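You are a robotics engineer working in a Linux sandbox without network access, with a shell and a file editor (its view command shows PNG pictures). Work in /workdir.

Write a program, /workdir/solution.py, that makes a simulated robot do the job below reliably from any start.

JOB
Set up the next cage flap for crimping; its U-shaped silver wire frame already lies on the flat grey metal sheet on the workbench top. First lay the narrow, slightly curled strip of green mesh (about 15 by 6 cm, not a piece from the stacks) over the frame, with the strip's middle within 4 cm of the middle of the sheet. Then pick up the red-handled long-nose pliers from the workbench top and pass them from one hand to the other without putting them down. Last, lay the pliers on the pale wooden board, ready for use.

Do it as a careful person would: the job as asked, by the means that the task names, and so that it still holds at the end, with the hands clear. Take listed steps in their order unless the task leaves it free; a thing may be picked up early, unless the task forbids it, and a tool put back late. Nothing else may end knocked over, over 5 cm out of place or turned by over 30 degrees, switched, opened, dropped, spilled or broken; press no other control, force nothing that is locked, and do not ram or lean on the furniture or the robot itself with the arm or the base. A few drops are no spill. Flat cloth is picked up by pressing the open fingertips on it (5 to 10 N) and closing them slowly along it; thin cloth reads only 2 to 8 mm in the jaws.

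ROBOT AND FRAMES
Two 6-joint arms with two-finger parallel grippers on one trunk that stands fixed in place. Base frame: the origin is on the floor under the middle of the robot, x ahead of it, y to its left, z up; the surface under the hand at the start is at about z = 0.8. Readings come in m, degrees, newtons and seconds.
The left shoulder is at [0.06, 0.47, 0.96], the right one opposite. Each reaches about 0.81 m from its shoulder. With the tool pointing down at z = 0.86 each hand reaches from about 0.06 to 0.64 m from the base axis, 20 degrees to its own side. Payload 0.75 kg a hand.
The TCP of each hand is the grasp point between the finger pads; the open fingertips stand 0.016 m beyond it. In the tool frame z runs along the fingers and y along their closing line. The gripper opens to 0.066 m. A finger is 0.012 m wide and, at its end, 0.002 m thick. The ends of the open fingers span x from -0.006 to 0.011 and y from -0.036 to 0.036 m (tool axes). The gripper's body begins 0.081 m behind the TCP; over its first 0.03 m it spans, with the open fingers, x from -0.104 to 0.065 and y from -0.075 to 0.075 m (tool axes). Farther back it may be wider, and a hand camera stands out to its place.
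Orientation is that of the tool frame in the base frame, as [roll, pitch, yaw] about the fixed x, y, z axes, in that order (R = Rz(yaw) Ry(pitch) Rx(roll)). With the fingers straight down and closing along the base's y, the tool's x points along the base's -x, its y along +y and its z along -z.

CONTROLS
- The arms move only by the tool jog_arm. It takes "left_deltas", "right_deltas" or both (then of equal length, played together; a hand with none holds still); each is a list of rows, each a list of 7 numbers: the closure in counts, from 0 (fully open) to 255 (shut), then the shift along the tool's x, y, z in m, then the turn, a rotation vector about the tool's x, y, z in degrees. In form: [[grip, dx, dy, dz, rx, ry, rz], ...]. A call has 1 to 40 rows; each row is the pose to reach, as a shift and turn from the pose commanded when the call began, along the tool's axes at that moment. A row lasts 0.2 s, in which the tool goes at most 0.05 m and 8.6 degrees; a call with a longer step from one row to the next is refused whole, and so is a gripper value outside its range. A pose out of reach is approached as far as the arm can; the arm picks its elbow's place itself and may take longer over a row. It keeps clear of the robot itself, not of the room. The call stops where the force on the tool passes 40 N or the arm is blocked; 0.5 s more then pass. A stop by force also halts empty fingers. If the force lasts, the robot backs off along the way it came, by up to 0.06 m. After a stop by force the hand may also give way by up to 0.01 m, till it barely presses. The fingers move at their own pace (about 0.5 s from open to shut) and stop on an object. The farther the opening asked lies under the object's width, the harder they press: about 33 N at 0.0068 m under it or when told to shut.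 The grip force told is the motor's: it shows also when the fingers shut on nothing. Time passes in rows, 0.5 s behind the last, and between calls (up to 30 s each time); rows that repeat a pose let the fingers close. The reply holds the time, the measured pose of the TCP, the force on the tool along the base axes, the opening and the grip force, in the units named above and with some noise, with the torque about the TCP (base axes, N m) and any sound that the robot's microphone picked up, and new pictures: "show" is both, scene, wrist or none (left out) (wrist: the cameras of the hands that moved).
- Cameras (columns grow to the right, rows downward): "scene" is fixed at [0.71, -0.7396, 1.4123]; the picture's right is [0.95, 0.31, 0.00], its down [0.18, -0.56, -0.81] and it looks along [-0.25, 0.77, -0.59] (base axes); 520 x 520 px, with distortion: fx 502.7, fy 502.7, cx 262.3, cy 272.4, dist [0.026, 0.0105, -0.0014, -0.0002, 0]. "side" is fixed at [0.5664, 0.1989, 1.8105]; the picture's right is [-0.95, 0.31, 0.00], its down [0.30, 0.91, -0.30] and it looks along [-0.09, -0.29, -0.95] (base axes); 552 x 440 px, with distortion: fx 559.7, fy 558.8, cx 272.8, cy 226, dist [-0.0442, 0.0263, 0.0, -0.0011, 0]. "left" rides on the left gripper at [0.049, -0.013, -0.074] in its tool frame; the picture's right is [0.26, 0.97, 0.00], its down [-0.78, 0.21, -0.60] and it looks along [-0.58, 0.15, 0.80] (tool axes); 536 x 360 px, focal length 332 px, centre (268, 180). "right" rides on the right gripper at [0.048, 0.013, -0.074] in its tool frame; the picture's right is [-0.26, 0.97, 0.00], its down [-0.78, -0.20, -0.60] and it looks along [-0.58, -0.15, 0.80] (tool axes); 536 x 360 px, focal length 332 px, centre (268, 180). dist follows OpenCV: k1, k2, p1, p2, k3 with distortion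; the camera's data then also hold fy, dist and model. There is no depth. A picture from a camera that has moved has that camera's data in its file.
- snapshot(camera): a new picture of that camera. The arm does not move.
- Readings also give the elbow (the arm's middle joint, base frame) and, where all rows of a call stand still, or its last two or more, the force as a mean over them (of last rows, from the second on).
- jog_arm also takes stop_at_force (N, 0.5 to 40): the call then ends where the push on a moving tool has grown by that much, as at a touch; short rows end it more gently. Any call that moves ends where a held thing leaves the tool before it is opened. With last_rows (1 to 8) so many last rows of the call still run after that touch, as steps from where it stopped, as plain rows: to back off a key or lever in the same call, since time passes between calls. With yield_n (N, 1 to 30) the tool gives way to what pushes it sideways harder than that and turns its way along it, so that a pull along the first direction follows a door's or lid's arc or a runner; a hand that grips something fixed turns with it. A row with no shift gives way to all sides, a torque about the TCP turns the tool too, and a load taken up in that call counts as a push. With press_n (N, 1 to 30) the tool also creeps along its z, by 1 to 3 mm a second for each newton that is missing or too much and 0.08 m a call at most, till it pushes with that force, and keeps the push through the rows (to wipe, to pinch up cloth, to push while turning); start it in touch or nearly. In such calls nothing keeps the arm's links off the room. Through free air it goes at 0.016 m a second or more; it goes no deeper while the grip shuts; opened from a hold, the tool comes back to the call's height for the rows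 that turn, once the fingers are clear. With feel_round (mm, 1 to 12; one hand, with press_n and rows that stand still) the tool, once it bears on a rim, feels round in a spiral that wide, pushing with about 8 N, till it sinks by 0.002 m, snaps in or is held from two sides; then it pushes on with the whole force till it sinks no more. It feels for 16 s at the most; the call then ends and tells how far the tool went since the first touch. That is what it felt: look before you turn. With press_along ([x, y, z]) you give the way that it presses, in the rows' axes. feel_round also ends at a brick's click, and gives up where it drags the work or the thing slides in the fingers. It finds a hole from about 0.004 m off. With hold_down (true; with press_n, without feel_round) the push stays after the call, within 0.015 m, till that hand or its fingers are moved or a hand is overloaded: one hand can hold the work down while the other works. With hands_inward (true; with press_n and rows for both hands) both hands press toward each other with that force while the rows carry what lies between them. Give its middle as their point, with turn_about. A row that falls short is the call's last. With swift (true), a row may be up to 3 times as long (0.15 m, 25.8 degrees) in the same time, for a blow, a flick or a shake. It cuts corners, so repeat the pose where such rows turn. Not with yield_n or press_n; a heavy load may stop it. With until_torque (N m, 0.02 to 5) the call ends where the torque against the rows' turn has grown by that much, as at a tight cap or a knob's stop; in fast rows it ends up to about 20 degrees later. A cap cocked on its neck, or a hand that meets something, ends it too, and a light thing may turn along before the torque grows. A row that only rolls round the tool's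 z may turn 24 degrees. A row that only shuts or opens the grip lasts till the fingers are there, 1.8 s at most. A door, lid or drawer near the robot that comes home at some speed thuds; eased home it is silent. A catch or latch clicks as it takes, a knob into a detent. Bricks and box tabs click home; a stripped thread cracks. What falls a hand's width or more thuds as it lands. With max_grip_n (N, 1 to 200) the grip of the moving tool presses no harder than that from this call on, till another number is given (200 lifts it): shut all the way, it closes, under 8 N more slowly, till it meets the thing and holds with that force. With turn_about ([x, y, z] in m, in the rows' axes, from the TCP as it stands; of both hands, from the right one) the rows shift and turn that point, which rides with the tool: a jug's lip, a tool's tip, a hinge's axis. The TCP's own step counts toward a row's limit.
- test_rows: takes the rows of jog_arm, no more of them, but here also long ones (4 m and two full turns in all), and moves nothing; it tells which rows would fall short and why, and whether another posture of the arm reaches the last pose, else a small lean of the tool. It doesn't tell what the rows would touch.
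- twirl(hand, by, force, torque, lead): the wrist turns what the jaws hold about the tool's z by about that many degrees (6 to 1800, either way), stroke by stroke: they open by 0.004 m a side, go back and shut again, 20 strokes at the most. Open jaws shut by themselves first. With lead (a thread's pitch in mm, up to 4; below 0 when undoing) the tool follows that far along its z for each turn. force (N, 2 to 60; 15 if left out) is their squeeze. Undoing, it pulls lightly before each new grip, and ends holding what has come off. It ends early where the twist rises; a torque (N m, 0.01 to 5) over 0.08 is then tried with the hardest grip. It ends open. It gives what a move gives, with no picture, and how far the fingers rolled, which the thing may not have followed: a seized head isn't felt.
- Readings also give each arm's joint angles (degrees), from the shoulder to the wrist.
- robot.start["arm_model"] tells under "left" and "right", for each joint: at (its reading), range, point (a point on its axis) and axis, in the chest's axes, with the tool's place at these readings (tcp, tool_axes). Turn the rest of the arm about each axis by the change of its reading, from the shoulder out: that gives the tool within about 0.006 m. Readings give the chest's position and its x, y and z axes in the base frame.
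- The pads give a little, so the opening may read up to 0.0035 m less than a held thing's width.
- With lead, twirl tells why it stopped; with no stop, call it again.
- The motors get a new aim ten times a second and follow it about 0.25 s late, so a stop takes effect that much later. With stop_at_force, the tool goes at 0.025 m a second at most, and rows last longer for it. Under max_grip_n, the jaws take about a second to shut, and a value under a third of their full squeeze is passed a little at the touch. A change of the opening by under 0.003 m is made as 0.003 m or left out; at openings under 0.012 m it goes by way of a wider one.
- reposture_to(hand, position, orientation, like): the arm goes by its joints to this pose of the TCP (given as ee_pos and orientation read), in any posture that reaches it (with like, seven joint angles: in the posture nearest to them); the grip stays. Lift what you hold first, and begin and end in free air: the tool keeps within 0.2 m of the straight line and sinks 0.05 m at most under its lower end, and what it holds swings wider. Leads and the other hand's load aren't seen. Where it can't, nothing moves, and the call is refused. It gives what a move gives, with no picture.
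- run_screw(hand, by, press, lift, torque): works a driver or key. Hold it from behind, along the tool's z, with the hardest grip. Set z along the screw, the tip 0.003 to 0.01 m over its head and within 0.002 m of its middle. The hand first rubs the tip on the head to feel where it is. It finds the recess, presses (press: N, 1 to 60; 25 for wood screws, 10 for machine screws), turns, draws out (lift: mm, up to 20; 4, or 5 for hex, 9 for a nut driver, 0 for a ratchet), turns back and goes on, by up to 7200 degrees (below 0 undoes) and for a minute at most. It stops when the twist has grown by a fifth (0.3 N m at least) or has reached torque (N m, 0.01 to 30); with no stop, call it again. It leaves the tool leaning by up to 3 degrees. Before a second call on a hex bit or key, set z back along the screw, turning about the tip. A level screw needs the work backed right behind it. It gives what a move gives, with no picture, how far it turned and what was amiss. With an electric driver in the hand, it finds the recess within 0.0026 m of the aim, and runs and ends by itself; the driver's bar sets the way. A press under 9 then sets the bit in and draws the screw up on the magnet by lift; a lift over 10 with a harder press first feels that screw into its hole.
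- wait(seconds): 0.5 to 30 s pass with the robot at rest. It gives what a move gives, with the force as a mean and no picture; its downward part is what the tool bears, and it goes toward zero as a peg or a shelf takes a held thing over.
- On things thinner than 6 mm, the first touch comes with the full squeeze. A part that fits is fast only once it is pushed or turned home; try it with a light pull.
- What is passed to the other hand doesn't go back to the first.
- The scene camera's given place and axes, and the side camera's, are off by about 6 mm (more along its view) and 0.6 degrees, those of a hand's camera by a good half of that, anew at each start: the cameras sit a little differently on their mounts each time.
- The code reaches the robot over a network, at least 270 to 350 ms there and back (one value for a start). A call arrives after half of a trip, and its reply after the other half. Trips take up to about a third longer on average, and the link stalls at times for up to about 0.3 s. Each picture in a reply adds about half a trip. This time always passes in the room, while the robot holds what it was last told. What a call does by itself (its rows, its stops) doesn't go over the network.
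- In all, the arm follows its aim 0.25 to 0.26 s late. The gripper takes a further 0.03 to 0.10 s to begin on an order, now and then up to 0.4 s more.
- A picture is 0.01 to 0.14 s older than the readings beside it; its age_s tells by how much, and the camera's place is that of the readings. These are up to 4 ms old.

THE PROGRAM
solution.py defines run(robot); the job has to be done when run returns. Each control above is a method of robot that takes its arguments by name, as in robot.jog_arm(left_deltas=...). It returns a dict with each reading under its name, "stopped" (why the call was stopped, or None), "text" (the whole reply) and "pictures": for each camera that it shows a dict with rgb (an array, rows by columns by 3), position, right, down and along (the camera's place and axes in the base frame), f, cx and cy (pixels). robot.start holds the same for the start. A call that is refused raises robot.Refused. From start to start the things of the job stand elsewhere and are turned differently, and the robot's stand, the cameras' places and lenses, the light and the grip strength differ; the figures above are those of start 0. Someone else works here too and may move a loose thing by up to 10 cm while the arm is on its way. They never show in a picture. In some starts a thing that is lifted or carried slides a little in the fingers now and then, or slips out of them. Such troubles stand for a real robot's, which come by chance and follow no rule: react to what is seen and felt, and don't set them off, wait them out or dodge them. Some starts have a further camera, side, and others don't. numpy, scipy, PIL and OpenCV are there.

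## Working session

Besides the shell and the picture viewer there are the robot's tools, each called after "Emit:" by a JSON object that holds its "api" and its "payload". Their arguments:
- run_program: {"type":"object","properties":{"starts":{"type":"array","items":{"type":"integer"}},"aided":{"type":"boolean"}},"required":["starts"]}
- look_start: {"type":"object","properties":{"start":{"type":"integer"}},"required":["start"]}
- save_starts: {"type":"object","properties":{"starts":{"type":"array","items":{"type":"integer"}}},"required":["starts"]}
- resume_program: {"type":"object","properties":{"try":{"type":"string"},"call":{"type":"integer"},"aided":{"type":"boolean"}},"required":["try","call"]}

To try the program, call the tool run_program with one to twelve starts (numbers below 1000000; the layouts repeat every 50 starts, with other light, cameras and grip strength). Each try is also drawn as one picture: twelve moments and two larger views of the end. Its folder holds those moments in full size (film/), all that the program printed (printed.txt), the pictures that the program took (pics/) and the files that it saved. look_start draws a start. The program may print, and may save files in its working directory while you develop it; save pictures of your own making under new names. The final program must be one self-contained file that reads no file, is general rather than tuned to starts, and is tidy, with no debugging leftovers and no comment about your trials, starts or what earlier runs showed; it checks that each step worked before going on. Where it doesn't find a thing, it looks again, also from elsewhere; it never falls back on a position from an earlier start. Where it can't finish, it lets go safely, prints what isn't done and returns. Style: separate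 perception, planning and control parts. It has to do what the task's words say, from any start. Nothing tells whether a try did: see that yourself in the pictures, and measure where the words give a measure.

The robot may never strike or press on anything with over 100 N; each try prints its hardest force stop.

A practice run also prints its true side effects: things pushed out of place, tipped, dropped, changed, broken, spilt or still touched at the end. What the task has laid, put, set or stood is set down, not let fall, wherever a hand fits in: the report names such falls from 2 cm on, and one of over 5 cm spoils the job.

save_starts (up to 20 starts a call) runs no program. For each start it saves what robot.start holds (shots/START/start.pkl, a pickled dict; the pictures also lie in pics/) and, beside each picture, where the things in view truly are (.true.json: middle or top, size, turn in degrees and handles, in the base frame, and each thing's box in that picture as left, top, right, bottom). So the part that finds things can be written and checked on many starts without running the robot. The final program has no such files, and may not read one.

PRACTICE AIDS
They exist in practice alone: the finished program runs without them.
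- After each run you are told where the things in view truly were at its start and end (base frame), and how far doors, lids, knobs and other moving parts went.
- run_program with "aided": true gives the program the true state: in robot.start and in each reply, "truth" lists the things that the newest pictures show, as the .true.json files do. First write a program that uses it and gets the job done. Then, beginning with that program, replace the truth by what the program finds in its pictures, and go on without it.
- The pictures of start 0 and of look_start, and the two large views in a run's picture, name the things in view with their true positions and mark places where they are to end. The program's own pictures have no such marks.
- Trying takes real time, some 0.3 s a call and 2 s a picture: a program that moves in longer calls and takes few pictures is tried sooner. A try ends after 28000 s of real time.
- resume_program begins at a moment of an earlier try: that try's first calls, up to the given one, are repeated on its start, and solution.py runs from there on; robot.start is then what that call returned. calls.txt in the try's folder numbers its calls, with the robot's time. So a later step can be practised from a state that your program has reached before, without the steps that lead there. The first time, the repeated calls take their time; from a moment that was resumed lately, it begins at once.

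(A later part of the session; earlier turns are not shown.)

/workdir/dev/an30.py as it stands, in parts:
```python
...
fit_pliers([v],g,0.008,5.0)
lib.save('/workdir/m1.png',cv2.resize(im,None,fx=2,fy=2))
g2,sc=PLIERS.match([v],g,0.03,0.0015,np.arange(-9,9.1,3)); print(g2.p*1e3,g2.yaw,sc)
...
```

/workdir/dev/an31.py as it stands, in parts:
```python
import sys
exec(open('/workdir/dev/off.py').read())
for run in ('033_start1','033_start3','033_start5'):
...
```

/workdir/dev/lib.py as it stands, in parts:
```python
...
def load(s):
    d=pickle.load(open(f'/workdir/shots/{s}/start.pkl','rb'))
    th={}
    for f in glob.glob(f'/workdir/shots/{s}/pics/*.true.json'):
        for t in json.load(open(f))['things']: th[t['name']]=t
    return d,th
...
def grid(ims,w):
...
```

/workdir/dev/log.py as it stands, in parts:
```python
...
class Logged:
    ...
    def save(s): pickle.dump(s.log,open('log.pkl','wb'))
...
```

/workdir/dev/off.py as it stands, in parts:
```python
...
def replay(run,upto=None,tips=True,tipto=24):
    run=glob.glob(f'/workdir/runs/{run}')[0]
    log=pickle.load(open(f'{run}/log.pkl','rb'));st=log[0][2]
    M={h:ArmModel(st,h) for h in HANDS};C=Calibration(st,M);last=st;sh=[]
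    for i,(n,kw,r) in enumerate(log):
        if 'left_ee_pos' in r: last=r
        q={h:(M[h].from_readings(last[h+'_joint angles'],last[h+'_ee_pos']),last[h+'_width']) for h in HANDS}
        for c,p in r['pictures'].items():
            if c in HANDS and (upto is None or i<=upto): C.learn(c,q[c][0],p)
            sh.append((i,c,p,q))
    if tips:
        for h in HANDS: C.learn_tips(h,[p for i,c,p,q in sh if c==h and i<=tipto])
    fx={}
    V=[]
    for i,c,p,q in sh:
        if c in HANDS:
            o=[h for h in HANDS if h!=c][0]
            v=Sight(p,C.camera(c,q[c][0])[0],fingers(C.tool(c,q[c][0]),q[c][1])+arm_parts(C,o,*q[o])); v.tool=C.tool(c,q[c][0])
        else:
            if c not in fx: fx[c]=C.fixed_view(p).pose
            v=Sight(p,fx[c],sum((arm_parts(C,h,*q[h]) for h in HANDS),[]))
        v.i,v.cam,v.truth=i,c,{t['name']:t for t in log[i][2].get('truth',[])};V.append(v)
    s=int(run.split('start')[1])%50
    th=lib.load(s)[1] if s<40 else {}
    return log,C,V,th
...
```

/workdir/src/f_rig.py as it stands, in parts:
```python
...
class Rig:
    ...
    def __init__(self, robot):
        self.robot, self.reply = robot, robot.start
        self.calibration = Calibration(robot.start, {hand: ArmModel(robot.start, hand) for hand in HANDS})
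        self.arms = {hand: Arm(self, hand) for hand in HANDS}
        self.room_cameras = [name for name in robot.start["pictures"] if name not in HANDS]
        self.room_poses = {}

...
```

```bash
cd /workdir; cat > dev/pics.py <<'E'
import sys,pickle,glob; sys.path.insert(0,'/workdir/dev'); import lib,cv2,numpy as np
ims=[]
for spec in sys.argv[2:]:
    run,calls=spec.split(':'); log=pickle.load(open(glob.glob(f'/workdir/runs/{run}')[0]+'/log.pkl','rb'))
    for i in eval('['+calls+']'):
        for c,p in log[i][2]['pictures'].items():
            im=p['rgb']; im=cv2.resize(im,(int(im.shape[1]*360/im.shape[0]),360)); cv2.putText(im,f'{run[-7:]} {i} {c}',(5,18),0,0.6,(255,255,0),2); ims.append(im)
lib.save('/workdir/m1.png',lib.grid(ims,int(sys.argv[1])))
E
python3 dev/pics.py 3 039_start11:122,124,139,140,141 039_start22:121,119; awk '/meeting/{f=1} f' runs/039_start22/notes.txt | head -22 | sed 's/-> None //' | cut -c1-170
```

```text
115 meeting [r NECK t44 k0.0] [l END t44 k0.0] -> (0.360,-0.050,0.868 y-104 t0) 
116 swing (0.357,-0.009,0.879 y-90 t44) . err [-6.6 -0.  -2.3] dz 6.2 0.8 F [12.5, 14.3, -7.7] e85 p34
117 trace [1] 0.005 err [0.2 0.4 0.6] dz -0.6 0.0 F [1.3, 3.0, 4.3] e86 p34
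118 swing (0.292,0.049,0.995 y140 t10) err [1.8 1.4 3.9] dz -4.2 0.7 F [-7.4, 16.1, -4.6] e67 p75
119 held_pliers [1] (0.360,-0.050,0.867 y-104 t0) -> (0.361,-0.051,0.869 y-104 t2) 
120 swing (0.365,0.062,0.912 y79 t44) None err [-0.7  0.5  0.7] dz -0.0 0.3 F [2.6, -3.0, 5.8] e88 p47
121 held_pliers [2] (0.360,-0.050,0.867 y-104 t0) -> (0.361,-0.050,0.866 y-104 t5) 
123 trace [1] 0.005 err [ 1.  -1.5  0.6] dz -1.0 0.5 F [-12.6, 11.6, 0.9] e82 p50
124 trace [1] 0.005 err [-1.  -0.2  0.4] dz 0.4 0.5 F [-9.7, 7.7, 2.6] e82 p50
125 trace [1] 0.004 err [ 0.3  0.1 -0. ] dz -0.2 0.3 F [-11.5, 12.1, 3.0] e81 p48
126 squeeze 200 w10.3
   ! 127 jog_arm ['stopped in row 2 (left hand): the held thing left the tool; the commanded pose is now the measured one']
130 trace [2] 0.008 err [-1.6  0.2 -1. ] dz 1.9 0.6 F [9.7, 12.8, -5.1] e87 p41
132 squeeze 200 w0.0
134 trace [2] 0.008 err [ 1.7 -0.8  0.2] dz -1.3 0.6 F [-1.4, -0.1, -9.3] e80 p56
136 swing (0.220,0.380,1.080 y180 t10) err [ 3.9  1.1 -5.8] dz 6.4 1.0 F [10.6, -5.7, 6.7] e100 p105
137 swing (0.240,-0.330,1.080 y180 t10) err [ 2.4 -0.9 -5.3] dz 5.6 1.5 F [10.7, 8.8, 6.0] e95 p101
138 swing (0.266,0.241,1.009 y137 t0) err [ 1.9 -0.7  2.4] dz -2.4 0.7 F [-8.1, 8.9, -4.7] e98 p80
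139 search [1] . -> <(0.353,0.200,0.815 y114 t0) 0.7822> board_cue
139 search [1] . -> <(0.357,-0.039,0.807 y-105 t0) 0.8397> red_cue
139 measure_pliers [1] -> (0.356,-0.039,0.807 y-105 t0) 
139 pliers_are_laid -> False 
```

View /workdir/m1.png

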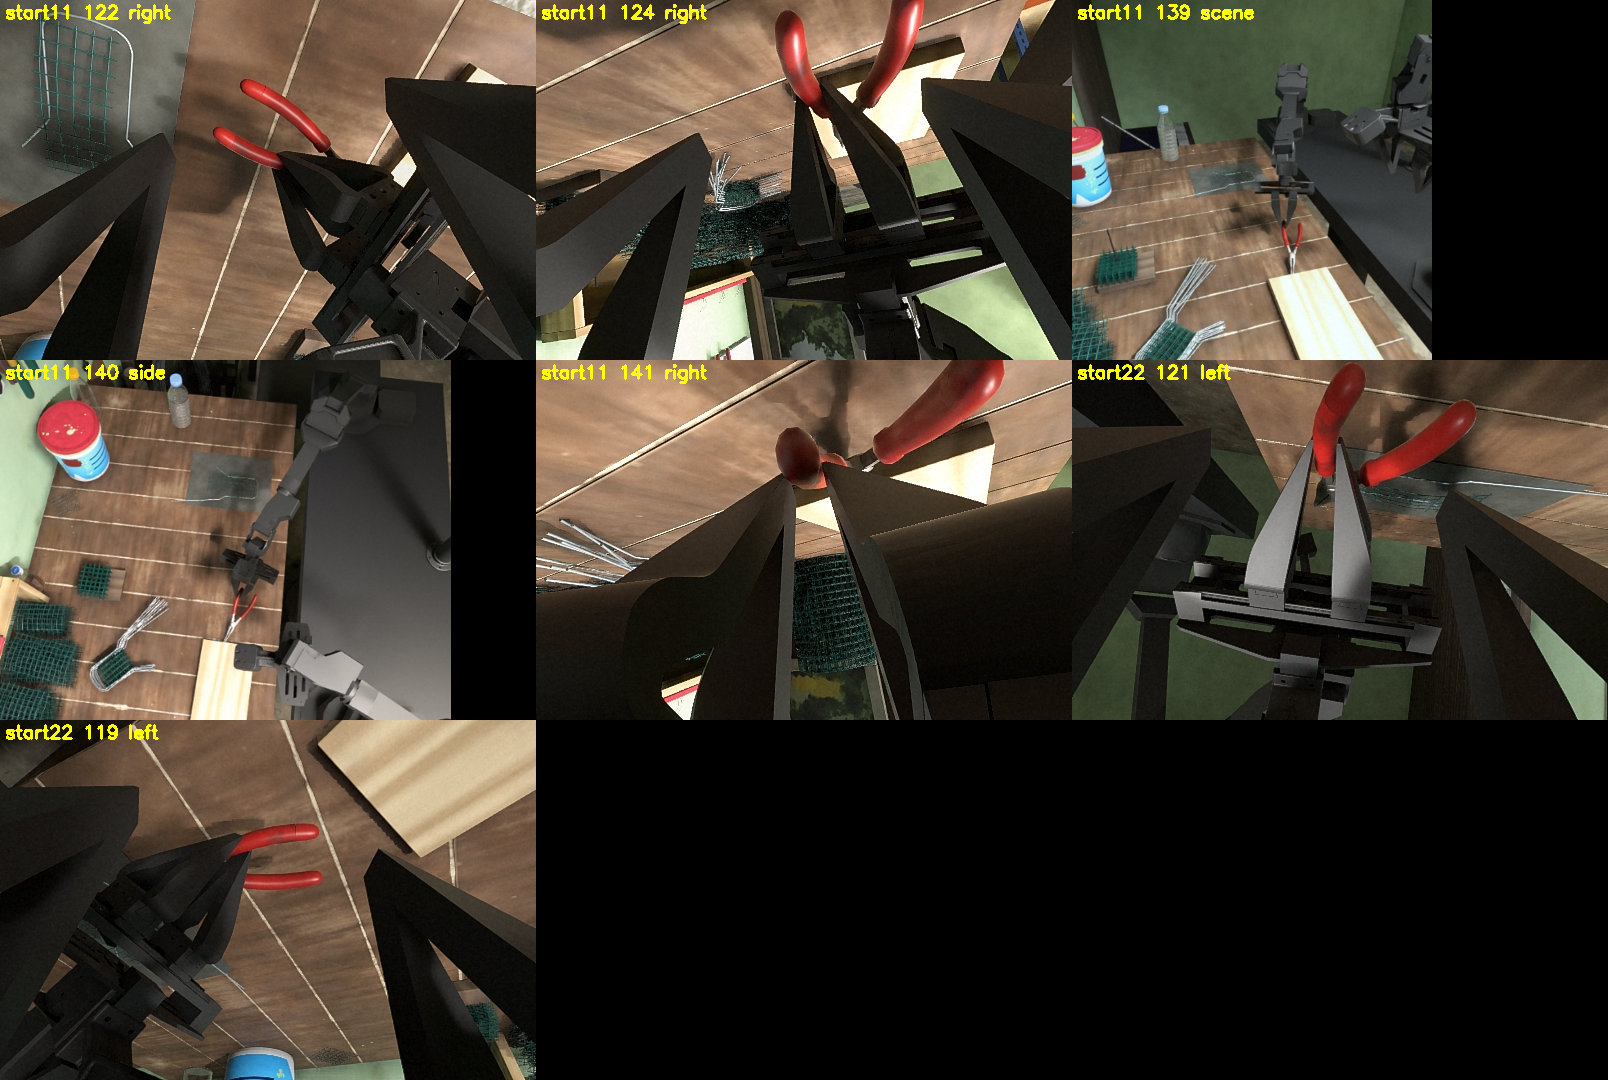

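```bash
cd /workdir; wc -l src/*.py; cat src/a_head.py src/b_geom.py src/f_rig.py
```

```text
   21 src/a_head.py
  173 src/b_geom.py
  247 src/c_calib.py
  300 src/d_see.py
  269 src/e_plan.py
  211 src/f_rig.py
  440 src/g_job.py
 1661 total
"""Set up the next cage flap: mesh strip onto the wire frame, pliers hand to hand and onto the board.

The file has four parts: geometry (arm and camera models), perception, planning and control.
Lengths are in metres and angles in degrees, all in the robot's base frame.
"""
import itertools
from dataclasses import dataclass, replace
from functools import cached_property

import cv2
import numpy as np
from scipy.optimize import least_squares
from scipy.spatial.transform import Rotation

BENCH_Z = 0.80
UP = np.array([0.0, 0.0, 1.0])
HANDS = ("left", "right")


class Trouble(Exception):
    """A step did not work out; the message tells what was seen or felt."""


# ======================================================================================
# Geometry
# ======================================================================================

def rot(vector):
    """Rotation matrix of a rotation vector given in degrees."""
    return cv2.Rodrigues(np.radians(np.asarray(vector, float)))[0]


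def rotvec(matrix):
    return Rotation.from_matrix(matrix).as_rotvec(degrees=True)


def wrap(angle, period=360.0):
    return (angle + period / 2) % period - period / 2


def heading(angle):
    """Level unit vector at this angle from the base's x."""
    return np.array([np.cos(np.radians(angle)), np.sin(np.radians(angle)), 0.0])


def bearing(vector):
    return float(np.degrees(np.arctan2(vector[1], vector[0])))


@dataclass(frozen=True)
class Pose:
    p: np.ndarray
    R: np.ndarray

    def __matmul__(self, other):
        return Pose(self.p + self.R @ other.p, self.R @ other.R)

    def inverse(self):
        return Pose(-self.R.T @ self.p, self.R.T)

    def apply(self, points):
        return np.asarray(points, float) @ self.R.T + self.p

    def shifted(self, offset):
        return Pose(self.p + offset, self.R)

    def at_height(self, z):
        return Pose(np.array([self.p[0], self.p[1], z]), self.R)

    def toward(self, other, share):
        turn = rot(share * rotvec(other.R @ self.R.T))
        return Pose(self.p + share * (other.p - self.p), turn @ self.R)

    @property
    def yaw(self):
        return bearing(self.R[:, 0])


def flat_pose(x, y, z, yaw):
    """Pose of a thing that lies level, its long axis at this yaw."""
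    return Pose(np.array([x, y, z], float), rot([0, 0, yaw]))


def tool_axes(yaw, tilt=0.0, roll=0.0):
    """Fingers down, then leaning by tilt toward the heading yaw; the camera is on the rear side."""
    return rot([0, 0, yaw]) @ rot([0, -tilt, 0]) @ rot([roll, 0, 0]) @ np.diag([-1.0, 1.0, -1.0])


class ArmModel:
    """Kinematics of one arm in the angles (heading, shoulder, elbow, roll, pitch, spin)."""

    JOINTS = [0, 1, 3, 4, 5, 6]
    AXES = np.eye(3)[[2, 1, 1, 0, 1, 0]]
    FLANGE = np.array([[0.0, 0.0, 1.0], [0.0, 1.0, 0.0], [-1.0, 0.0, 0.0]])

    def __init__(self, start, hand):
        model = start["arm_model"][hand]
        chest = Pose(np.array(start["chest position"]), np.array(start["chest axes"]).T)
        shoulder, elbow, wrist = chest.apply(np.array(model["point"])[[1, 3, 5]])
        tool = chest @ Pose(np.array(model["tcp"]), np.array(model["tool_axes"]).T)
        self.shoulder = shoulder
        self.upper = np.linalg.norm(elbow - shoulder)
        self.fore = np.linalg.norm(wrist - elbow)
        self.hand = np.linalg.norm(tool.p - wrist)
        angles = self.solve(tool)
        given_axes = np.array(model["axis"])[self.JOINTS] @ chest.R.T
        self.signs = np.sign(np.sum(self.chain(angles)[1] * given_axes, axis=1))
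        self.zero = angles - self.signs * np.array(model["at"])[self.JOINTS]
        ends = self.signs[:, None] * np.array(model["range"])[self.JOINTS] + self.zero[:, None]
        self.low, self.high = ends.min(axis=1), ends.max(axis=1)

    def from_readings(self, readings, position):
        """The angles from the joints' readings, refined by the finer reading of the tool's position."""
        angles = self.signs * np.array(readings)[self.JOINTS] + self.zero
        tool, axes, points = self.chain(angles)
        levers = np.radians(np.cross(axes, tool.p - points))
        return angles + levers @ np.linalg.solve(levers.T @ levers + 1e-6 * np.eye(3), position - tool.p)

    def to_readings(self, angles):
        readings = np.zeros(7)
        readings[self.JOINTS] = (angles - self.zero) * self.signs
        return readings

    def chain(self, angles):
        """The tool's pose, and the direction of and a point on each joint's axis."""
        links = (0.0, self.upper, self.fore, 0.0, 0.0, self.hand)
        R, p, axes, points = np.eye(3), self.shoulder, [], []
        for axis, angle, link in zip(self.AXES, angles, links):
            axes.append(R @ axis)
            points.append(p)
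            R = R @ rot(axis * angle)
            p = p + link * R[:, 0]
        return Pose(p, R @ self.FLANGE), np.array(axes), np.array(points)

    def pose(self, angles):
        return self.chain(angles)[0]

    def slack(self, pose):
        """How much farther the wrist could go from the shoulder than this pose asks."""
        wrist = pose.p - self.hand * pose.R[:, 2]
        return self.upper + self.fore - np.linalg.norm(wrist - self.shoulder)

    def solve(self, pose):
        """Elbow-up angles of a pose; of one out of reach, those of the arm stretched toward it."""
        w = pose.p - self.hand * pose.R[:, 2] - self.shoulder
        cosine = (w @ w - self.upper ** 2 - self.fore ** 2) / (2 * self.upper * self.fore)
        elbow = np.arccos(np.clip(cosine, -1, 1))
        shoulder = -np.arctan2(w[2], np.hypot(w[0], w[1])) - np.arctan2(
            self.fore * np.sin(elbow), self.upper + self.fore * np.cos(elbow))
        arm = np.array([bearing(w), np.degrees(shoulder), np.degrees(elbow)])
        m = (rot([0, 0, arm[0]]) @ rot([0, arm[1] + arm[2], 0])).T @ pose.R @ self.FLANGE.T
        wrist = [np.arctan2(m[1, 0], -m[2, 0]), np.arccos(np.clip(m[0, 0], -1, 1)),
                 np.arctan2(m[0, 1], m[0, 2])]
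        return np.r_[arm, np.degrees(wrist)]

    def in_range(self, angles, margin):
        return bool(np.all(angles > self.low + margin) and np.all(angles < self.high - margin))


class View:
    """A picture together with the pose of the camera that took it."""

    def __init__(self, picture, pose=None):
        self.rgb = np.ascontiguousarray(picture["rgb"])
        self.focal = np.array([picture["f"], picture.get("fy", picture["f"])])
        self.centre = np.array([picture["cx"], picture["cy"]])
        self.dist = np.array(picture.get("dist", np.zeros(5)), float)
        if pose is None:
            u, _, vt = np.linalg.svd(np.array([picture[k] for k in ("right", "down", "along")]).T)
            pose = Pose(np.array(picture["position"], float), u @ vt)
        self.pose = pose

    def project(self, points):
        """Pixels of points; those behind the camera or far to its side get pixels off the picture."""
        c = (np.asarray(points, float) - self.pose.p) @ self.pose.R
        flat = np.clip(c[..., :2] / np.maximum(c[..., 2:], 1e-4), -2, 2)
        if self.dist.any():
            k1, k2, p1, p2, k3 = self.dist
            x, y = flat[..., 0], flat[..., 1]
            r2 = np.minimum(x * x + y * y, 1.0)
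            radial = 1 + r2 * (k1 + r2 * (k2 + r2 * k3))
            flat = np.stack([x * radial + 2 * p1 * x * y + p2 * (r2 + 2 * x * x),
                             y * radial + p1 * (r2 + 2 * y * y) + 2 * p2 * x * y], axis=-1)
        return flat * self.focal + self.centre

    def rays(self, pixels):
        """Unit vectors from the camera through pixels."""
        flat = cv2.undistortPoints(((pixels - self.centre) / self.focal)[:, None], np.eye(3), self.dist)
        rays = np.c_[flat[:, 0], np.ones(len(pixels))] @ self.pose.R.T
        return rays / np.linalg.norm(rays, axis=1, keepdims=True)

    def sample(self, image, points):
        """The image's values where a 2-D array of points appears; zero off the picture."""
        return cv2.remap(image, self.project(points).astype(np.float32), None, cv2.INTER_LINEAR)


# ======================================================================================
# Control: moving the arms and using the cameras
# ======================================================================================

class Arm:
    """Moves one hand to true poses, making up for its joint offsets and its friction.

    A joint trails its aim by a lag that depends on the way it last turned. The lags start from
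    typical values and are measured anew whenever the hand settles in free air.
    """

    TYPICAL_LAG = np.array([[0.1, -0.3, 0.0, 0.15, 0.15, 0.15], [-0.15, -2.6, -0.7, -0.2, -0.25, -0.25]])
    LAG_GAP = np.array([[0.2, 1.5, 0.4, 0.25, 0.3, 0.25], [0.35, 3.3, 0.9, 0.6, 0.55, 0.5]])
    DEAD_BAND = np.array([0.06, 0.08, 0.12, 0.25, 0.2, 0.3])

    def __init__(self, rig, hand):
        self.rig, self.hand, self.calibration = rig, hand, rig.calibration
        self.model = rig.calibration.models[hand]
        self.closure = 0
        self.lose_track()

    @property
    def angles(self):
        reply = self.rig.reply
        return self.model.from_readings(reply[f"{self.hand}_joint angles"], reply[f"{self.hand}_ee_pos"])

    @property
    def pose(self):
        return self.calibration.tool(self.hand, self.angles)

    @property
    def width(self):
        return self.rig.reply[f"{self.hand}_width"]

    def lose_track(self):
        """After a stop the robot's commanded pose is not known; take it to be where the arm is."""
        self.aim, self.rising = self.angles, np.ones(6, bool)
        self.lag, self.in_step = self.TYPICAL_LAG.copy(), False

    def get_in_step(self):
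        """Give the robot an absolute pose that holds the arm still, so that its command is known again."""
        if self.in_step:
            return
        aim = self.angles + self.TYPICAL_LAG.mean(axis=0)
        pose = self.model.pose(aim)
        try:
            self.rig.call("reposture_to", hand=self.hand, position=pose.p.tolist(),
                          orientation=Rotation.from_matrix(pose.R).as_euler("xyz", degrees=True).tolist(),
                          like=self.model.to_readings(aim).tolist())
            self.aim = aim
        except self.rig.robot.Refused:
            pass
        self.in_step = True

    def send(self, aims, **options):
        """Command these joint aims, as rows of tool poses."""
        poses, last = [], self.aim
        for aim in aims:
            before, after = self.model.pose(last), self.model.pose(aim)
            parts = int(max(np.linalg.norm(after.p - before.p) / 0.04,
                            np.linalg.norm(rotvec(after.R @ before.R.T)) / 7.0)) + 1
            poses += [last + (aim - last) * k / parts for k in range(1, parts + 1)]
            last = aim
        for first in range(0, len(poses), 40):
            origin = self.model.pose(self.aim).inverse()
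            steps = [origin @ self.model.pose(aim) for aim in poses[first:first + 40]]
            rows = [[self.closure, *step.p.tolist(), *rotvec(step.R).tolist()] for step in steps]
            try:
                reply = self.rig.call("jog_arm", **{f"{self.hand}_deltas": rows}, **options)
            except self.rig.robot.Refused as refusal:
                self.lose_track()
                raise Trouble(f"a move of the {self.hand} hand was refused: {refusal}")
            self.aim = poses[first:first + 40][-1]
            if reply["stopped"] or "out of reach" in reply["text"]:
                self.lose_track()
                raise Trouble(f"the {self.hand} hand was stopped: {reply['stopped'] or 'out of reach'}")

    def follow(self, path):
        """Take the joints through these read angles."""
        self.get_in_step()
        at, aim, aims = self.angles, self.aim, []
        for angles in path:
            moves = np.abs(angles - at) > self.DEAD_BAND
            self.rising = np.where(moves, angles > at, self.rising)
            at = np.where(moves, angles, at)
            aim = np.where(moves, angles + np.where(self.rising, *self.lag), aim)
            aim = np.clip(aim, self.model.low + 0.3, self.model.high - 0.3)
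            aim[2] = max(aim[2], 3.0)
            aims.append(aim)
        self.send(aims)

    def swing(self, pose, load=None):
        """Go to a pose through free air, all joints turning evenly; neither hand nor load dips on the way."""
        points = TOOL_POINTS if load is None else np.vstack([TOOL_POINTS, load])
        floor = min(end.apply(points)[:, 2].min() for end in (self.pose, pose))
        start, goal = self.angles, self.calibration.readings_for(self.hand, pose)
        steps = max(np.linalg.norm(pose.p - self.pose.p) / 0.03, np.abs(goal - start).max() / 6.0)
        shares = np.linspace(0, 1, int(steps * (1.0 if load is None else 1.5)) + 3)[1:]
        path = [start + (goal - start) * (share + share ** 2 * (3 - 2 * share)) / 2 for share in shares]
        for angles in path[:-1]:
            lowest = min(self.calibration.tool(self.hand, angles).apply(points), key=lambda point: point[2])
            lever = np.linalg.norm(lowest[:2] - self.model.shoulder[:2])
            angles[1] -= np.degrees(max(floor - 0.002 - lowest[2], 0.0) / lever)
        self.follow(path)
        self.note_lag()

    def trace(self, poses, step=0.01):
        """Go through poses in straight lines, by this much a row."""
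        path = []
        for start, end in zip([self.pose] + poses, poses):
            steps = int(max(np.linalg.norm(end.p - start.p) / step,
                            np.linalg.norm(rotvec(end.R @ start.R.T)) / (300 * step))) + 1
            path += [start.toward(end, k / steps) for k in range(1, steps + 1)]
        self.follow([self.calibration.readings_for(self.hand, pose) for pose in path])

    def note_lag(self):
        typical = np.where(self.rising, *self.TYPICAL_LAG)
        lag = np.clip(self.aim - self.angles, typical - 2.5, typical + 2.5)
        gap = np.clip(np.where(self.rising, lag - self.lag[1], self.lag[0] - lag), *self.LAG_GAP)
        self.lag = np.where(self.rising, [lag, lag - gap], [lag + gap, lag])

    def settle(self, pose, level=0.002, upright=0.005, tries=3):
        """Correct the hand, which is near this pose and free in the air, until it is within these tolerances."""
        for _ in range(tries):
            self.note_lag()
            here = self.pose
            miss, turn = here.p - pose.p, np.linalg.norm(rotvec(here.R @ pose.R.T))
            if np.linalg.norm(miss[:2]) < level and abs(miss[2]) < upright and turn < 1.5:
                return
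            self.trace([pose.shifted(miss[2] * UP) if -upright < miss[2] < 0 else pose], 0.005)
        self.note_lag()

    def lower_onto(self, pose, press=0.003):
        """Go down to a pose that lies on the bench, aiming this much lower; tells whether the hand got there."""
        for depth in (press, press + 0.007):
            self.trace([pose.shifted(-depth * UP)], 0.004)
            if self.pose.p[2] < pose.p[2] + 0.003:
                break
        return self.pose.p[2] < pose.p[2] + 0.002 + press

    def sink_to(self, pose):
        """Go down to a pose in the air in ever smaller steps, so as not to pass it."""
        for _ in range(5):
            height = self.pose.p[2] - pose.p[2]
            if height < 0.0007:
                break
            self.trace([pose.shifted((0.3 * height if height > 0.003 else 0.0) * UP)], 0.004)
            self.note_lag()

    def arrive(self, pose, load=None):
        self.swing(pose, load)
        self.settle(pose)

    def open_to(self, width):
        self.get_in_step()
        self.closure = int(round(255 * (1 - np.clip(width / FULL_OPENING, 0, 1))))
        self.send([self.aim] * 2)

    def squeeze(self, force):
        """Shut the fingers with this force; a gentle grip takes longer."""
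        self.get_in_step()
        self.closure = 255
        self.send([self.aim] * (4 if force > 30 else 7), max_grip_n=force)


@dataclass(frozen=True)
class Shot:
    """A picture, with each arm's angles and opening at its time."""
    camera: str
    picture: dict
    postures: dict


class Rig:
    """The robot with its newest readings, its calibration, its two arms and its cameras."""

    def __init__(self, robot):
        self.robot, self.reply = robot, robot.start
        self.calibration = Calibration(robot.start, {hand: ArmModel(robot.start, hand) for hand in HANDS})
        self.arms = {hand: Arm(self, hand) for hand in HANDS}
        self.room_cameras = [name for name in robot.start["pictures"] if name not in HANDS]
        self.room_poses = {}

    def call(self, control, **arguments):
        self.reply = getattr(self.robot, control)(**arguments)
        return self.reply

    def shoot(self, camera, learn=True):
        """Take a picture; that of an empty hand in free air also improves the calibration."""
        picture = self.robot.snapshot(camera=camera)["pictures"][camera]
        if learn and camera in HANDS:
            self.calibration.learn(camera, self.arms[camera].angles, picture)
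        return Shot(camera, picture, {hand: (arm.angles, arm.width) for hand, arm in self.arms.items()})

    def sight(self, shot):
        """A shot, placed by the calibration as it stands."""
        parts = {hand: arm_parts(self.calibration, hand, *shot.postures[hand]) for hand in HANDS}
        if shot.camera in HANDS:
            pose = self.calibration.camera(shot.camera, shot.postures[shot.camera][0])[0]
            return Sight(shot.picture, pose, parts[shot.camera][:2] + parts[OTHER[shot.camera]])
        if shot.camera not in self.room_poses:
            self.room_poses[shot.camera] = self.calibration.fixed_view(shot.picture).pose
        return Sight(shot.picture, self.room_poses[shot.camera], parts["left"] + parts["right"])

    def sights(self, shots):
        return [self.sight(shot) for shot in shots]

    def room_sights(self):
        return self.sights([self.shoot(camera) for camera in self.room_cameras])
```

```bash
cd /workdir; cat src/g_job.py
```

```text
# ======================================================================================
# Control: the job, step by step
# ======================================================================================

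# Poses for looking over the bench, as x, y, z, yaw and tilt; the further ones are for a second look.
ROUNDS = {"left": [(0.30, 0.30, 1.05, -90, -5), (0.40, 0.10, 1.0, 60, 0), (0.52, 0.15, 0.98, -40, 25),
                   (0.22, 0.18, 1.08, 0, -10)],
          "right": [(0.24, -0.03, 1.0, 0, -10), (0.37, -0.15, 1.0, 90, -10), (0.38, -0.10, 1.0, -70, 0),
                    (0.54, -0.14, 0.98, 35, 25)]}
FURTHER_ROUNDS = {"left": [(0.42, 0.30, 1.04, 0, 10), (0.45, 0.12, 1.02, -20, 5), (0.28, 0.10, 1.0, -110, -10)],
                  "right": [(0.40, -0.25, 1.06, 0, 10), (0.45, -0.10, 1.02, 20, 5), (0.28, -0.10, 1.0, 110, -10)]}
RESTS = {"left": (0.22, 0.38, 1.08, 0, -10), "right": (0.24, -0.33, 1.08, 0, -10)}
VIEW_DISTANCES = {"sheet": 0.33, "board": 0.3, "strip": 0.22, "pliers": 0.2}
STRIP_SQUEEZE, STRIP_WIDTHS = 6, (0.052, 0.064)


def tool_pose(x, y, z, yaw, tilt):
    return Pose(np.array([x, y, z]), tool_axes(yaw, tilt))


def apart(one, other):
    return np.linalg.norm(one.p[:2] - other.p[:2])


@dataclass(frozen=True)
class Load:
    """What a hand grips: the tool's pose in the thing's frame, and how the fingers stand on it."""
    name: str
    hold: Pose
    opening: float
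    squeeze: float
    widths: tuple

    @staticmethod
    def of_pliers(grip):
        return Load("pliers", grip.hold, grip.site.opening, grip.site.squeeze, grip.site.widths)


class Job:
    """Does the steps in their order; each is checked, and tried anew from a fresh look if it fails."""

    def __init__(self, robot):
        self.rig = Rig(robot)
        self.arms = self.rig.arms
        self.things, self.clutter = {}, None
        self.loads = {}
        self.resting = set()
        self.strip_place = self.board_seen_by = None
        self.first_hand = self.second_hand = self.taking = None
        self.to_do = ["lay the strip over the frame", "pass the pliers from hand to hand", "lay the pliers on the board"]

    def planner(self, moving=None):
        return Planner(self.rig.calibration, self.things, self.clutter, moving)

    # ---- Hands -------------------------------------------------------------------------

    def rest(self, hand):
        """Take an empty hand up and out of the way."""
        arm = self.arms[hand]
        if hand not in self.resting:
            if arm.pose.p[2] < BENCH_Z + 0.09:
                self.back_off(arm)
            arm.swing(tool_pose(*RESTS[hand]))
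            self.resting.add(hand)
        if arm.closure:
            arm.open_to(FULL_OPENING)

    def use(self, hand):
        """This hand's arm, with the other hand out of its way."""
        self.rest(OTHER[hand])
        self.resting.discard(hand)
        return self.arms[hand]

    @staticmethod
    def back_off(arm):
        """Draw the fingers up, and then back along themselves."""
        pose = arm.pose
        arm.trace([pose.shifted(0.012 * UP - 0.01 * pose.R[:, 2]), pose.shifted(0.04 * UP - 0.04 * pose.R[:, 2])], 0.008)

    def let_go(self, arm):
        arm.open_to(self.loads[arm.hand].opening)
        del self.loads[arm.hand]
        self.back_off(arm)
        arm.open_to(FULL_OPENING)

    def grasp(self, arm, load):
        """Shut the fingers on a thing and check that it is as wide as it should be."""
        self.loads[arm.hand] = load
        arm.squeeze(load.squeeze)
        self.check_hold(arm)

    def check_hold(self, arm):
        load = self.loads[arm.hand]
        if not load.widths[0] < arm.width < load.widths[1]:
            raise Trouble(f"the {arm.hand} hand reads {arm.width * 1000:.0f} mm on the {load.name}")

    def carry(self, arm, goal):
        """Take the held thing to a pose in the air."""
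        load = self.loads[arm.hand]
        arm.arrive(goal @ load.hold, load.hold.inverse().apply(STRIP_POINTS if load.name == "strip" else PLIERS_POINTS))
        self.check_hold(arm)

    def set_down(self, arm, goal):
        """Lower the held thing till it rests in this pose, and let go of it."""
        load = self.loads[arm.hand]
        above = (goal @ load.hold).shifted(0.012 * UP)
        arm.trace([above], 0.008)
        arm.settle(above, 0.003, 0.004, 2)
        arm.lower_onto(goal @ load.hold)
        self.things[load.name] = goal
        self.let_go(arm)

    def recover(self):
        """Set down whatever is held where it is, and take both hands away."""
        if len(self.loads) == 2:
            self.let_go(self.arms[OTHER[self.second_hand or OTHER[self.first_hand]]])
        for hand, load in list(self.loads.items()):
            arm = self.arms[hand]
            below = self.things[load.name] = self.resting_pose(load.name, arm.pose @ load.hold.inverse())
            aloft = arm.pose.p[2] > (below @ load.hold).p[2] + 0.015
            if aloft:
                arm.squeeze(load.squeeze)
            if aloft and arm.width > 0.002:
                self.set_down(arm, below)
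            else:
                self.let_go(arm)
        for hand in sorted(HANDS, key=lambda hand: hand == self.first_hand):
            self.rest(hand)

    def withdraw(self):
        for _ in range(4):
            try:
                return self.recover()
            except Trouble as trouble:
                print(f"While withdrawing, {trouble}.")

    def persist(self, step, tries):
        """Repeat a step until it tells that it is done."""
        reasons = ["it took too many moves"]
        for _ in range(tries):
            try:
                if step():
                    return
            except Trouble as trouble:
                reasons.append(str(trouble))
                print(f"Trying again: {trouble}.")
                self.withdraw()
                if reasons[-4:].count(reasons[-1]) == 4:
                    break
        raise Trouble(reasons[-1])

    # ---- Looking -----------------------------------------------------------------------

    def look_round(self, rounds):
        shots = []
        for hand in HANDS:
            arm = self.use(hand)
            for place in rounds[hand]:
                arm.swing(tool_pose(*place))
                shots.append(self.rig.shoot(hand))
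            self.rest(hand)
            shots.append(self.rig.shoot(hand))
        return shots + [self.rig.shoot(camera) for camera in self.rig.room_cameras]

    def note(self, name, sights, near=None):
        """Look for a thing in these sights and keep its pose; tells whether it is there."""
        pose, score = PATTERNS[name].search(sights, near)
        if score > PATTERNS[name].enough:
            self.things[name] = pose
        return score > PATTERNS[name].enough

    def survey(self):
        """Calibrate the hands and find the things of the job and what else stands about."""
        shots = [self.rig.shoot(hand) for hand in HANDS]
        for rounds in (ROUNDS, FURTHER_ROUNDS):
            shots += self.look_round(rounds)
            for hand in HANDS:
                self.rig.calibration.learn_tips(hand, [shot.picture for shot in shots if shot.camera == hand])
            sights = self.rig.sights(shots)
            missing = [name for name in PATTERNS if not self.note(name, sights)]
            if not missing:
                self.clutter = clutter_heights(sights, self.things)
                return True
        raise Trouble(f"no {' and no '.join(missing)} could be seen")

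    def search_everywhere(self, name):
        for hand in HANDS:
            self.rest(hand)
        if not self.note(name, self.rig.room_sights(), self.things[name].p):
            if not any(self.note(name, self.rig.sights(self.look_round(rounds))) for rounds in (ROUNDS, FURTHER_ROUNDS)):
                raise Trouble(f"the {name} could not be seen")

    def inspect(self, hand, name):
        """Look at a thing from above, following it if it has moved; gives the shot that shows it."""
        for _ in range(4):
            last = self.things[name]
            middle = last.apply(HANDLES_MIDDLE if name == "pliers" else np.zeros(3))
            self.use(hand).swing(self.planner().viewpoint(hand, middle, VIEW_DISTANCES[name]))
            shot = self.rig.shoot(hand)
            if not self.note(name, [self.rig.sight(shot)], middle):
                self.search_everywhere(name)
            elif apart(self.things[name], last) < 0.035:
                return shot
        raise Trouble(f"the {hand} hand's camera did not find the {name}")

    def has_moved(self, name, hand):
        """Look whether the sheet or the board is still in its place, and note its new one if not."""
        sights = self.rig.room_sights() + [self.rig.sight(self.rig.shoot(hand, learn=False))]
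        pose, score = PATTERNS[name].search(sights, self.things[name].p)
        if score < PATTERNS[name].match(sights, self.things[name], 0.015, 0.0015, (-3.0, 0.0, 3.0))[1] + 0.1:
            return False
        self.things[name] = pose
        return True

    def resting_pose(self, name, pose):
        """The pose in which a thing would lie level on what is under it."""
        middle = pose.apply(PLIERS_MIDDLE if name == "pliers" else np.zeros(3))
        support = max(height * (covers(self.things[base], size, middle) > 0) for base, size, height in
                      (("sheet", SHEET_SIZE, 0.004), ("board", BOARD_SIZE, BOARD_HEIGHT)))
        return flat_pose(*pose.p[:2], BENCH_Z + support + (PLIERS if name == "pliers" else STRIP_WIRES).height, pose.yaw)

    def measure_strip(self, shot, reach):
        pose = fit_strip(self.rig.sight(shot), self.resting_pose("strip", self.things["strip"]), reach)
        if pose is None:
            raise Trouble("the strip's wires did not show where they were expected")
        self.things["strip"] = pose
        return pose

    def measure_pliers(self, shots):
        guess = self.resting_pose("pliers", self.things["pliers"])
        pose = fit_pliers(self.rig.sights(shots), guess, (0.008, 0.008, 0.001), (1.0, 1.0, 6.0))
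        if pose is None:
            raise Trouble("the pliers' handles did not show where they were expected")
        self.things["pliers"] = self.resting_pose("pliers", pose)
        return self.things["pliers"]

    def held_pliers(self, shots, guess):
        sights = self.rig.sights(shots)
        guess = PLIERS.match(sights[:1], guess, 0.03, 0.0015, np.arange(-9.0, 9.1, 3.0))[0]
        pose = fit_pliers(sights, guess, 0.008, 5.0)
        if pose is None:
            raise Trouble("the pliers' handles did not show in the other hand")
        return pose

    # ---- The strip ---------------------------------------------------------------------

    def find_frame(self):
        """Note the strip's place on the sheet: along it, halfway from its middle to the frame's."""
        sight = self.rig.sight(self.inspect("right", "sheet"))
        x, y, _ = np.clip(frame_middle(sight, self.things["sheet"]) / 2, -0.012, 0.012)
        self.strip_place = flat_pose(x, y, STRIP_WIRES.height + 0.002, 0.0)
        return True

    def take_strip(self, arm, hold):
        """Come down over the strip, lining the fingers up with its edges, and grip it."""
        for height in (0.05, 0.02, 0.02, 0.02):
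            before = self.things["strip"]
            arm.swing((before @ hold).shifted(height * UP))
            arm.settle((before @ hold).shifted(height * UP), 0.003 if height > 0.03 else 0.0012)
            tool = self.measure_strip(self.rig.shoot(arm.hand), (0.005, 0.03)) @ hold
            if apart(self.things["strip"], before) > 0.009:
                raise Trouble("the strip is not where it was")
            if height < 0.03 and abs((arm.pose.p - tool.p) @ tool.R[:, 1]) < 0.0012:
                break
        if not arm.lower_onto(tool.shifted(0.002 * UP)):
            raise Trouble("the fingers did not get down beside the strip")
        self.grasp(arm, Load("strip", hold, FULL_OPENING, STRIP_SQUEEZE, STRIP_WIDTHS))

    def move_strip(self):
        """Move the strip once; tells whether it then lies over the frame."""
        hand = self.planner("strip").strip_move(self.things["sheet"] @ self.strip_place)[0]
        self.measure_strip(self.inspect(hand, "strip"), 0.016)
        chosen, hold, goal = self.planner("strip").strip_move(self.things["sheet"] @ self.strip_place)
        if chosen != hand:
            return False
        arm = self.arms[hand]
        self.take_strip(arm, hold)
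        arm.trace([arm.pose.shifted(0.04 * UP)], 0.008)
        self.carry(arm, goal.shifted(0.03 * UP))
        on_sheet = self.things["sheet"].inverse() @ goal
        if self.has_moved("sheet", hand) and np.linalg.norm(on_sheet.p) < 0.04:
            goal = self.things["sheet"] @ on_sheet
            self.carry(arm, goal.shifted(0.03 * UP))
        self.set_down(arm, goal)
        return self.strip_is_laid()

    def strip_is_laid(self):
        sight = self.rig.sight(self.inspect("right", "sheet"))
        return self.note("strip", [sight], self.things["sheet"].p) and apart(self.things["strip"], self.things["sheet"]) < 0.03

    # ---- The pliers --------------------------------------------------------------------

    def plan_pliers(self, hand):
        move = self.planner().pliers_move(hand, to_pass=not self.second_hand)
        return replace(move, cost=move.cost + 6 * (self.first_hand == OTHER[hand]))

    def choose_hand(self):
        """The best move on the pliers and a shot of them; each hand judges its reach by its own camera."""
        hands, moves, shots = [self.second_hand] if self.second_hand else HANDS, {}, {}
        while True:
            moves.update({hand: self.plan_pliers(hand) for hand in hands if hand not in shots})
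            hand = min(hands, key=lambda hand: (moves[hand].cost, hand in shots))
            if hand in shots:
                return moves[hand], shots[hand]
            if self.board_seen_by != (self.second_hand or OTHER[hand]):
                self.board_seen_by = self.second_hand or OTHER[hand]
                self.inspect(self.board_seen_by, "board")
            shots[hand] = self.inspect(hand, "pliers")
            self.measure_pliers([shots[hand]])
            moves[hand] = self.plan_pliers(hand)

    def last_look(self, grip, shot):
        """Look at the pliers from close by, the way that the fingers will come, and plan the move anew."""
        before = self.measure_pliers([shot])
        direction = before.yaw + grip.site.direction + grip.skew
        self.use(grip.hand).swing(self.planner().viewpoint(grip.hand, before.apply(HANDLES_MIDDLE), 0.16, direction))
        if apart(self.measure_pliers([shot, self.rig.shoot(grip.hand)]), before) > 0.012:
            raise Trouble("the pliers are not where they were")
        return self.plan_pliers(grip.hand)

    def take_pliers(self, grip):
        """Come down on the pliers as they lie, and grip them."""
        arm, tool = self.arms[grip.hand], self.things["pliers"] @ grip.hold
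        arm.open_to(grip.site.opening)
        arm.swing(tool.shifted(0.035 * UP - 0.01 * tool.R[:, 2]))
        arm.trace([tool.shifted(0.02 * UP)], 0.005)
        arm.settle(tool.shifted(0.02 * UP), 0.002, 0.005)
        if not arm.lower_onto(tool, 0.005):
            raise Trouble("the fingers did not get down beside the pliers")
        if grip.site.lift:
            tool = tool.at_height(arm.pose.p[2] + grip.site.lift)
            arm.trace([tool.shifted(0.014 * UP)], 0.005)
            arm.settle(tool.shifted(0.014 * UP), 0.003, 0.006, 2)
            arm.sink_to(tool)
            if abs(arm.pose.p[2] - tool.p[2]) > 0.0025:
                raise Trouble("the fingertips did not come level with the pliers' jaws")
        self.first_hand = grip.hand
        self.grasp(arm, Load.of_pliers(grip))

    def pick_pliers(self):
        """Pick the pliers up and give the grip, or slide them nearer to that and give None."""
        move, shot = self.choose_hand()
        if np.isfinite(move.cost):
            move = self.last_look(move.grip, shot)
        if not np.isfinite(move.cost):
            raise Trouble("the pliers lie out of reach")
        arm = self.arms[move.grip.hand]
        self.take_pliers(move.grip)
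        if move.way is None:
            arm.trace([arm.pose.shifted(0.05 * UP)], 0.008)
            self.check_hold(arm)
            return move.grip
        height = arm.pose.p[2] - move.way[0].p[2]
        arm.trace([pose.shifted((height + 0.002) * UP) for pose in move.way[1:]], 0.008)
        arm.sink_to(move.way[-1].shifted((height + 0.003) * UP))
        self.things["pliers"] = move.goal
        self.let_go(arm)
        return None

    def pass_pliers(self):
        """Bring the pliers from the bench through one hand into the other; tells whether they got there."""
        if self.second_hand:
            return True
        giving = self.pick_pliers()
        if giving is None:
            return False
        planner = self.planner()
        taking = planner.taking(giving)[1]
        giver, taker = self.arms[giving.hand], self.arms[taking.hand]
        self.carry(giver, planner.meeting(giving, taking))
        self.resting.discard(taker.hand)
        pliers = giver.pose @ giving.hold.inverse()
        aslant = bearing((pliers @ taking.hold).R[:, 2]) * 0.4
        taker.swing(planner.viewpoint(taker.hand, pliers.apply(HANDLES_MIDDLE), 0.24, aslant))
        shots = [self.rig.shoot(taker.hand)]
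        tool = self.held_pliers(shots, pliers) @ taking.hold
        taker.arrive(tool.shifted(-0.045 * tool.R[:, 2]))
        shots.append(self.rig.shoot(taker.hand))
        tool = self.held_pliers(shots, pliers) @ taking.hold
        if tool.R[:, 2] @ giver.pose.R[:, 2] > np.cos(np.radians(PASS_ANGLE - 8)):
            raise Trouble("the pliers hang too far askew for the other hand")
        taker.open_to(taking.site.opening)
        taker.trace([tool.shifted(-0.024 * tool.R[:, 2])], 0.005)
        taker.settle(tool.shifted(-0.024 * tool.R[:, 2]), 0.0015, 0.002)
        taker.trace([tool], 0.004)
        taker.settle(tool, 0.0025, 0.0025, 1)
        self.grasp(taker, Load.of_pliers(taking))
        self.second_hand, self.taking = taker.hand, taking
        self.let_go(giver)
        self.check_hold(taker)
        return True

    def lay_pliers(self):
        """Lay the pliers on the board, picking them up again if they were lost; tells whether they lie there."""
        if self.second_hand not in self.loads and self.pliers_are_laid():
            return True
        grip = self.taking if self.second_hand in self.loads else self.pick_pliers()
        if grip is None:
            return False
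        arm = self.use(grip.hand)
        for _ in range(3):
            goal = self.planner().laying(grip)[1]
            if goal is None:
                raise Trouble("the board is out of reach")
            self.carry(arm, goal.shifted(0.03 * UP))
            if not self.has_moved("board", grip.hand):
                break
        self.set_down(arm, goal)
        return self.pliers_are_laid()

    def pliers_are_laid(self):
        shot = self.inspect(self.second_hand, "board")
        if not self.note("pliers", [self.rig.sight(shot)], self.things["pliers"].p):
            return False
        return covers(self.things["board"], BOARD_SIZE, self.measure_pliers([shot]).apply(PLIERS_POINTS)).min() > -0.005

    # ---- The whole job -----------------------------------------------------------------

    def do(self):
        self.persist(self.survey, 2)
        self.persist(self.find_frame, 3)
        steps = list(zip(self.to_do, (self.move_strip, self.pass_pliers, self.lay_pliers), (8, 14, 8)))
        for words, step, tries in steps:
            self.persist(step, tries)
            self.to_do.remove(words)
        self.to_do.append("make sure that the strip still lies over the frame")
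        self.persist(lambda: self.strip_is_laid() or self.move_strip(), 4)


def run(robot):
    job = Job(robot)
    try:
        job.do()
        print("Done: the strip lies over the frame, and the pliers changed hands and lie on the board.")
    except Trouble as trouble:
        print(f"Not done: {'; '.join(job.to_do)}. In the end {trouble}.")
    finally:
        job.withdraw()
```

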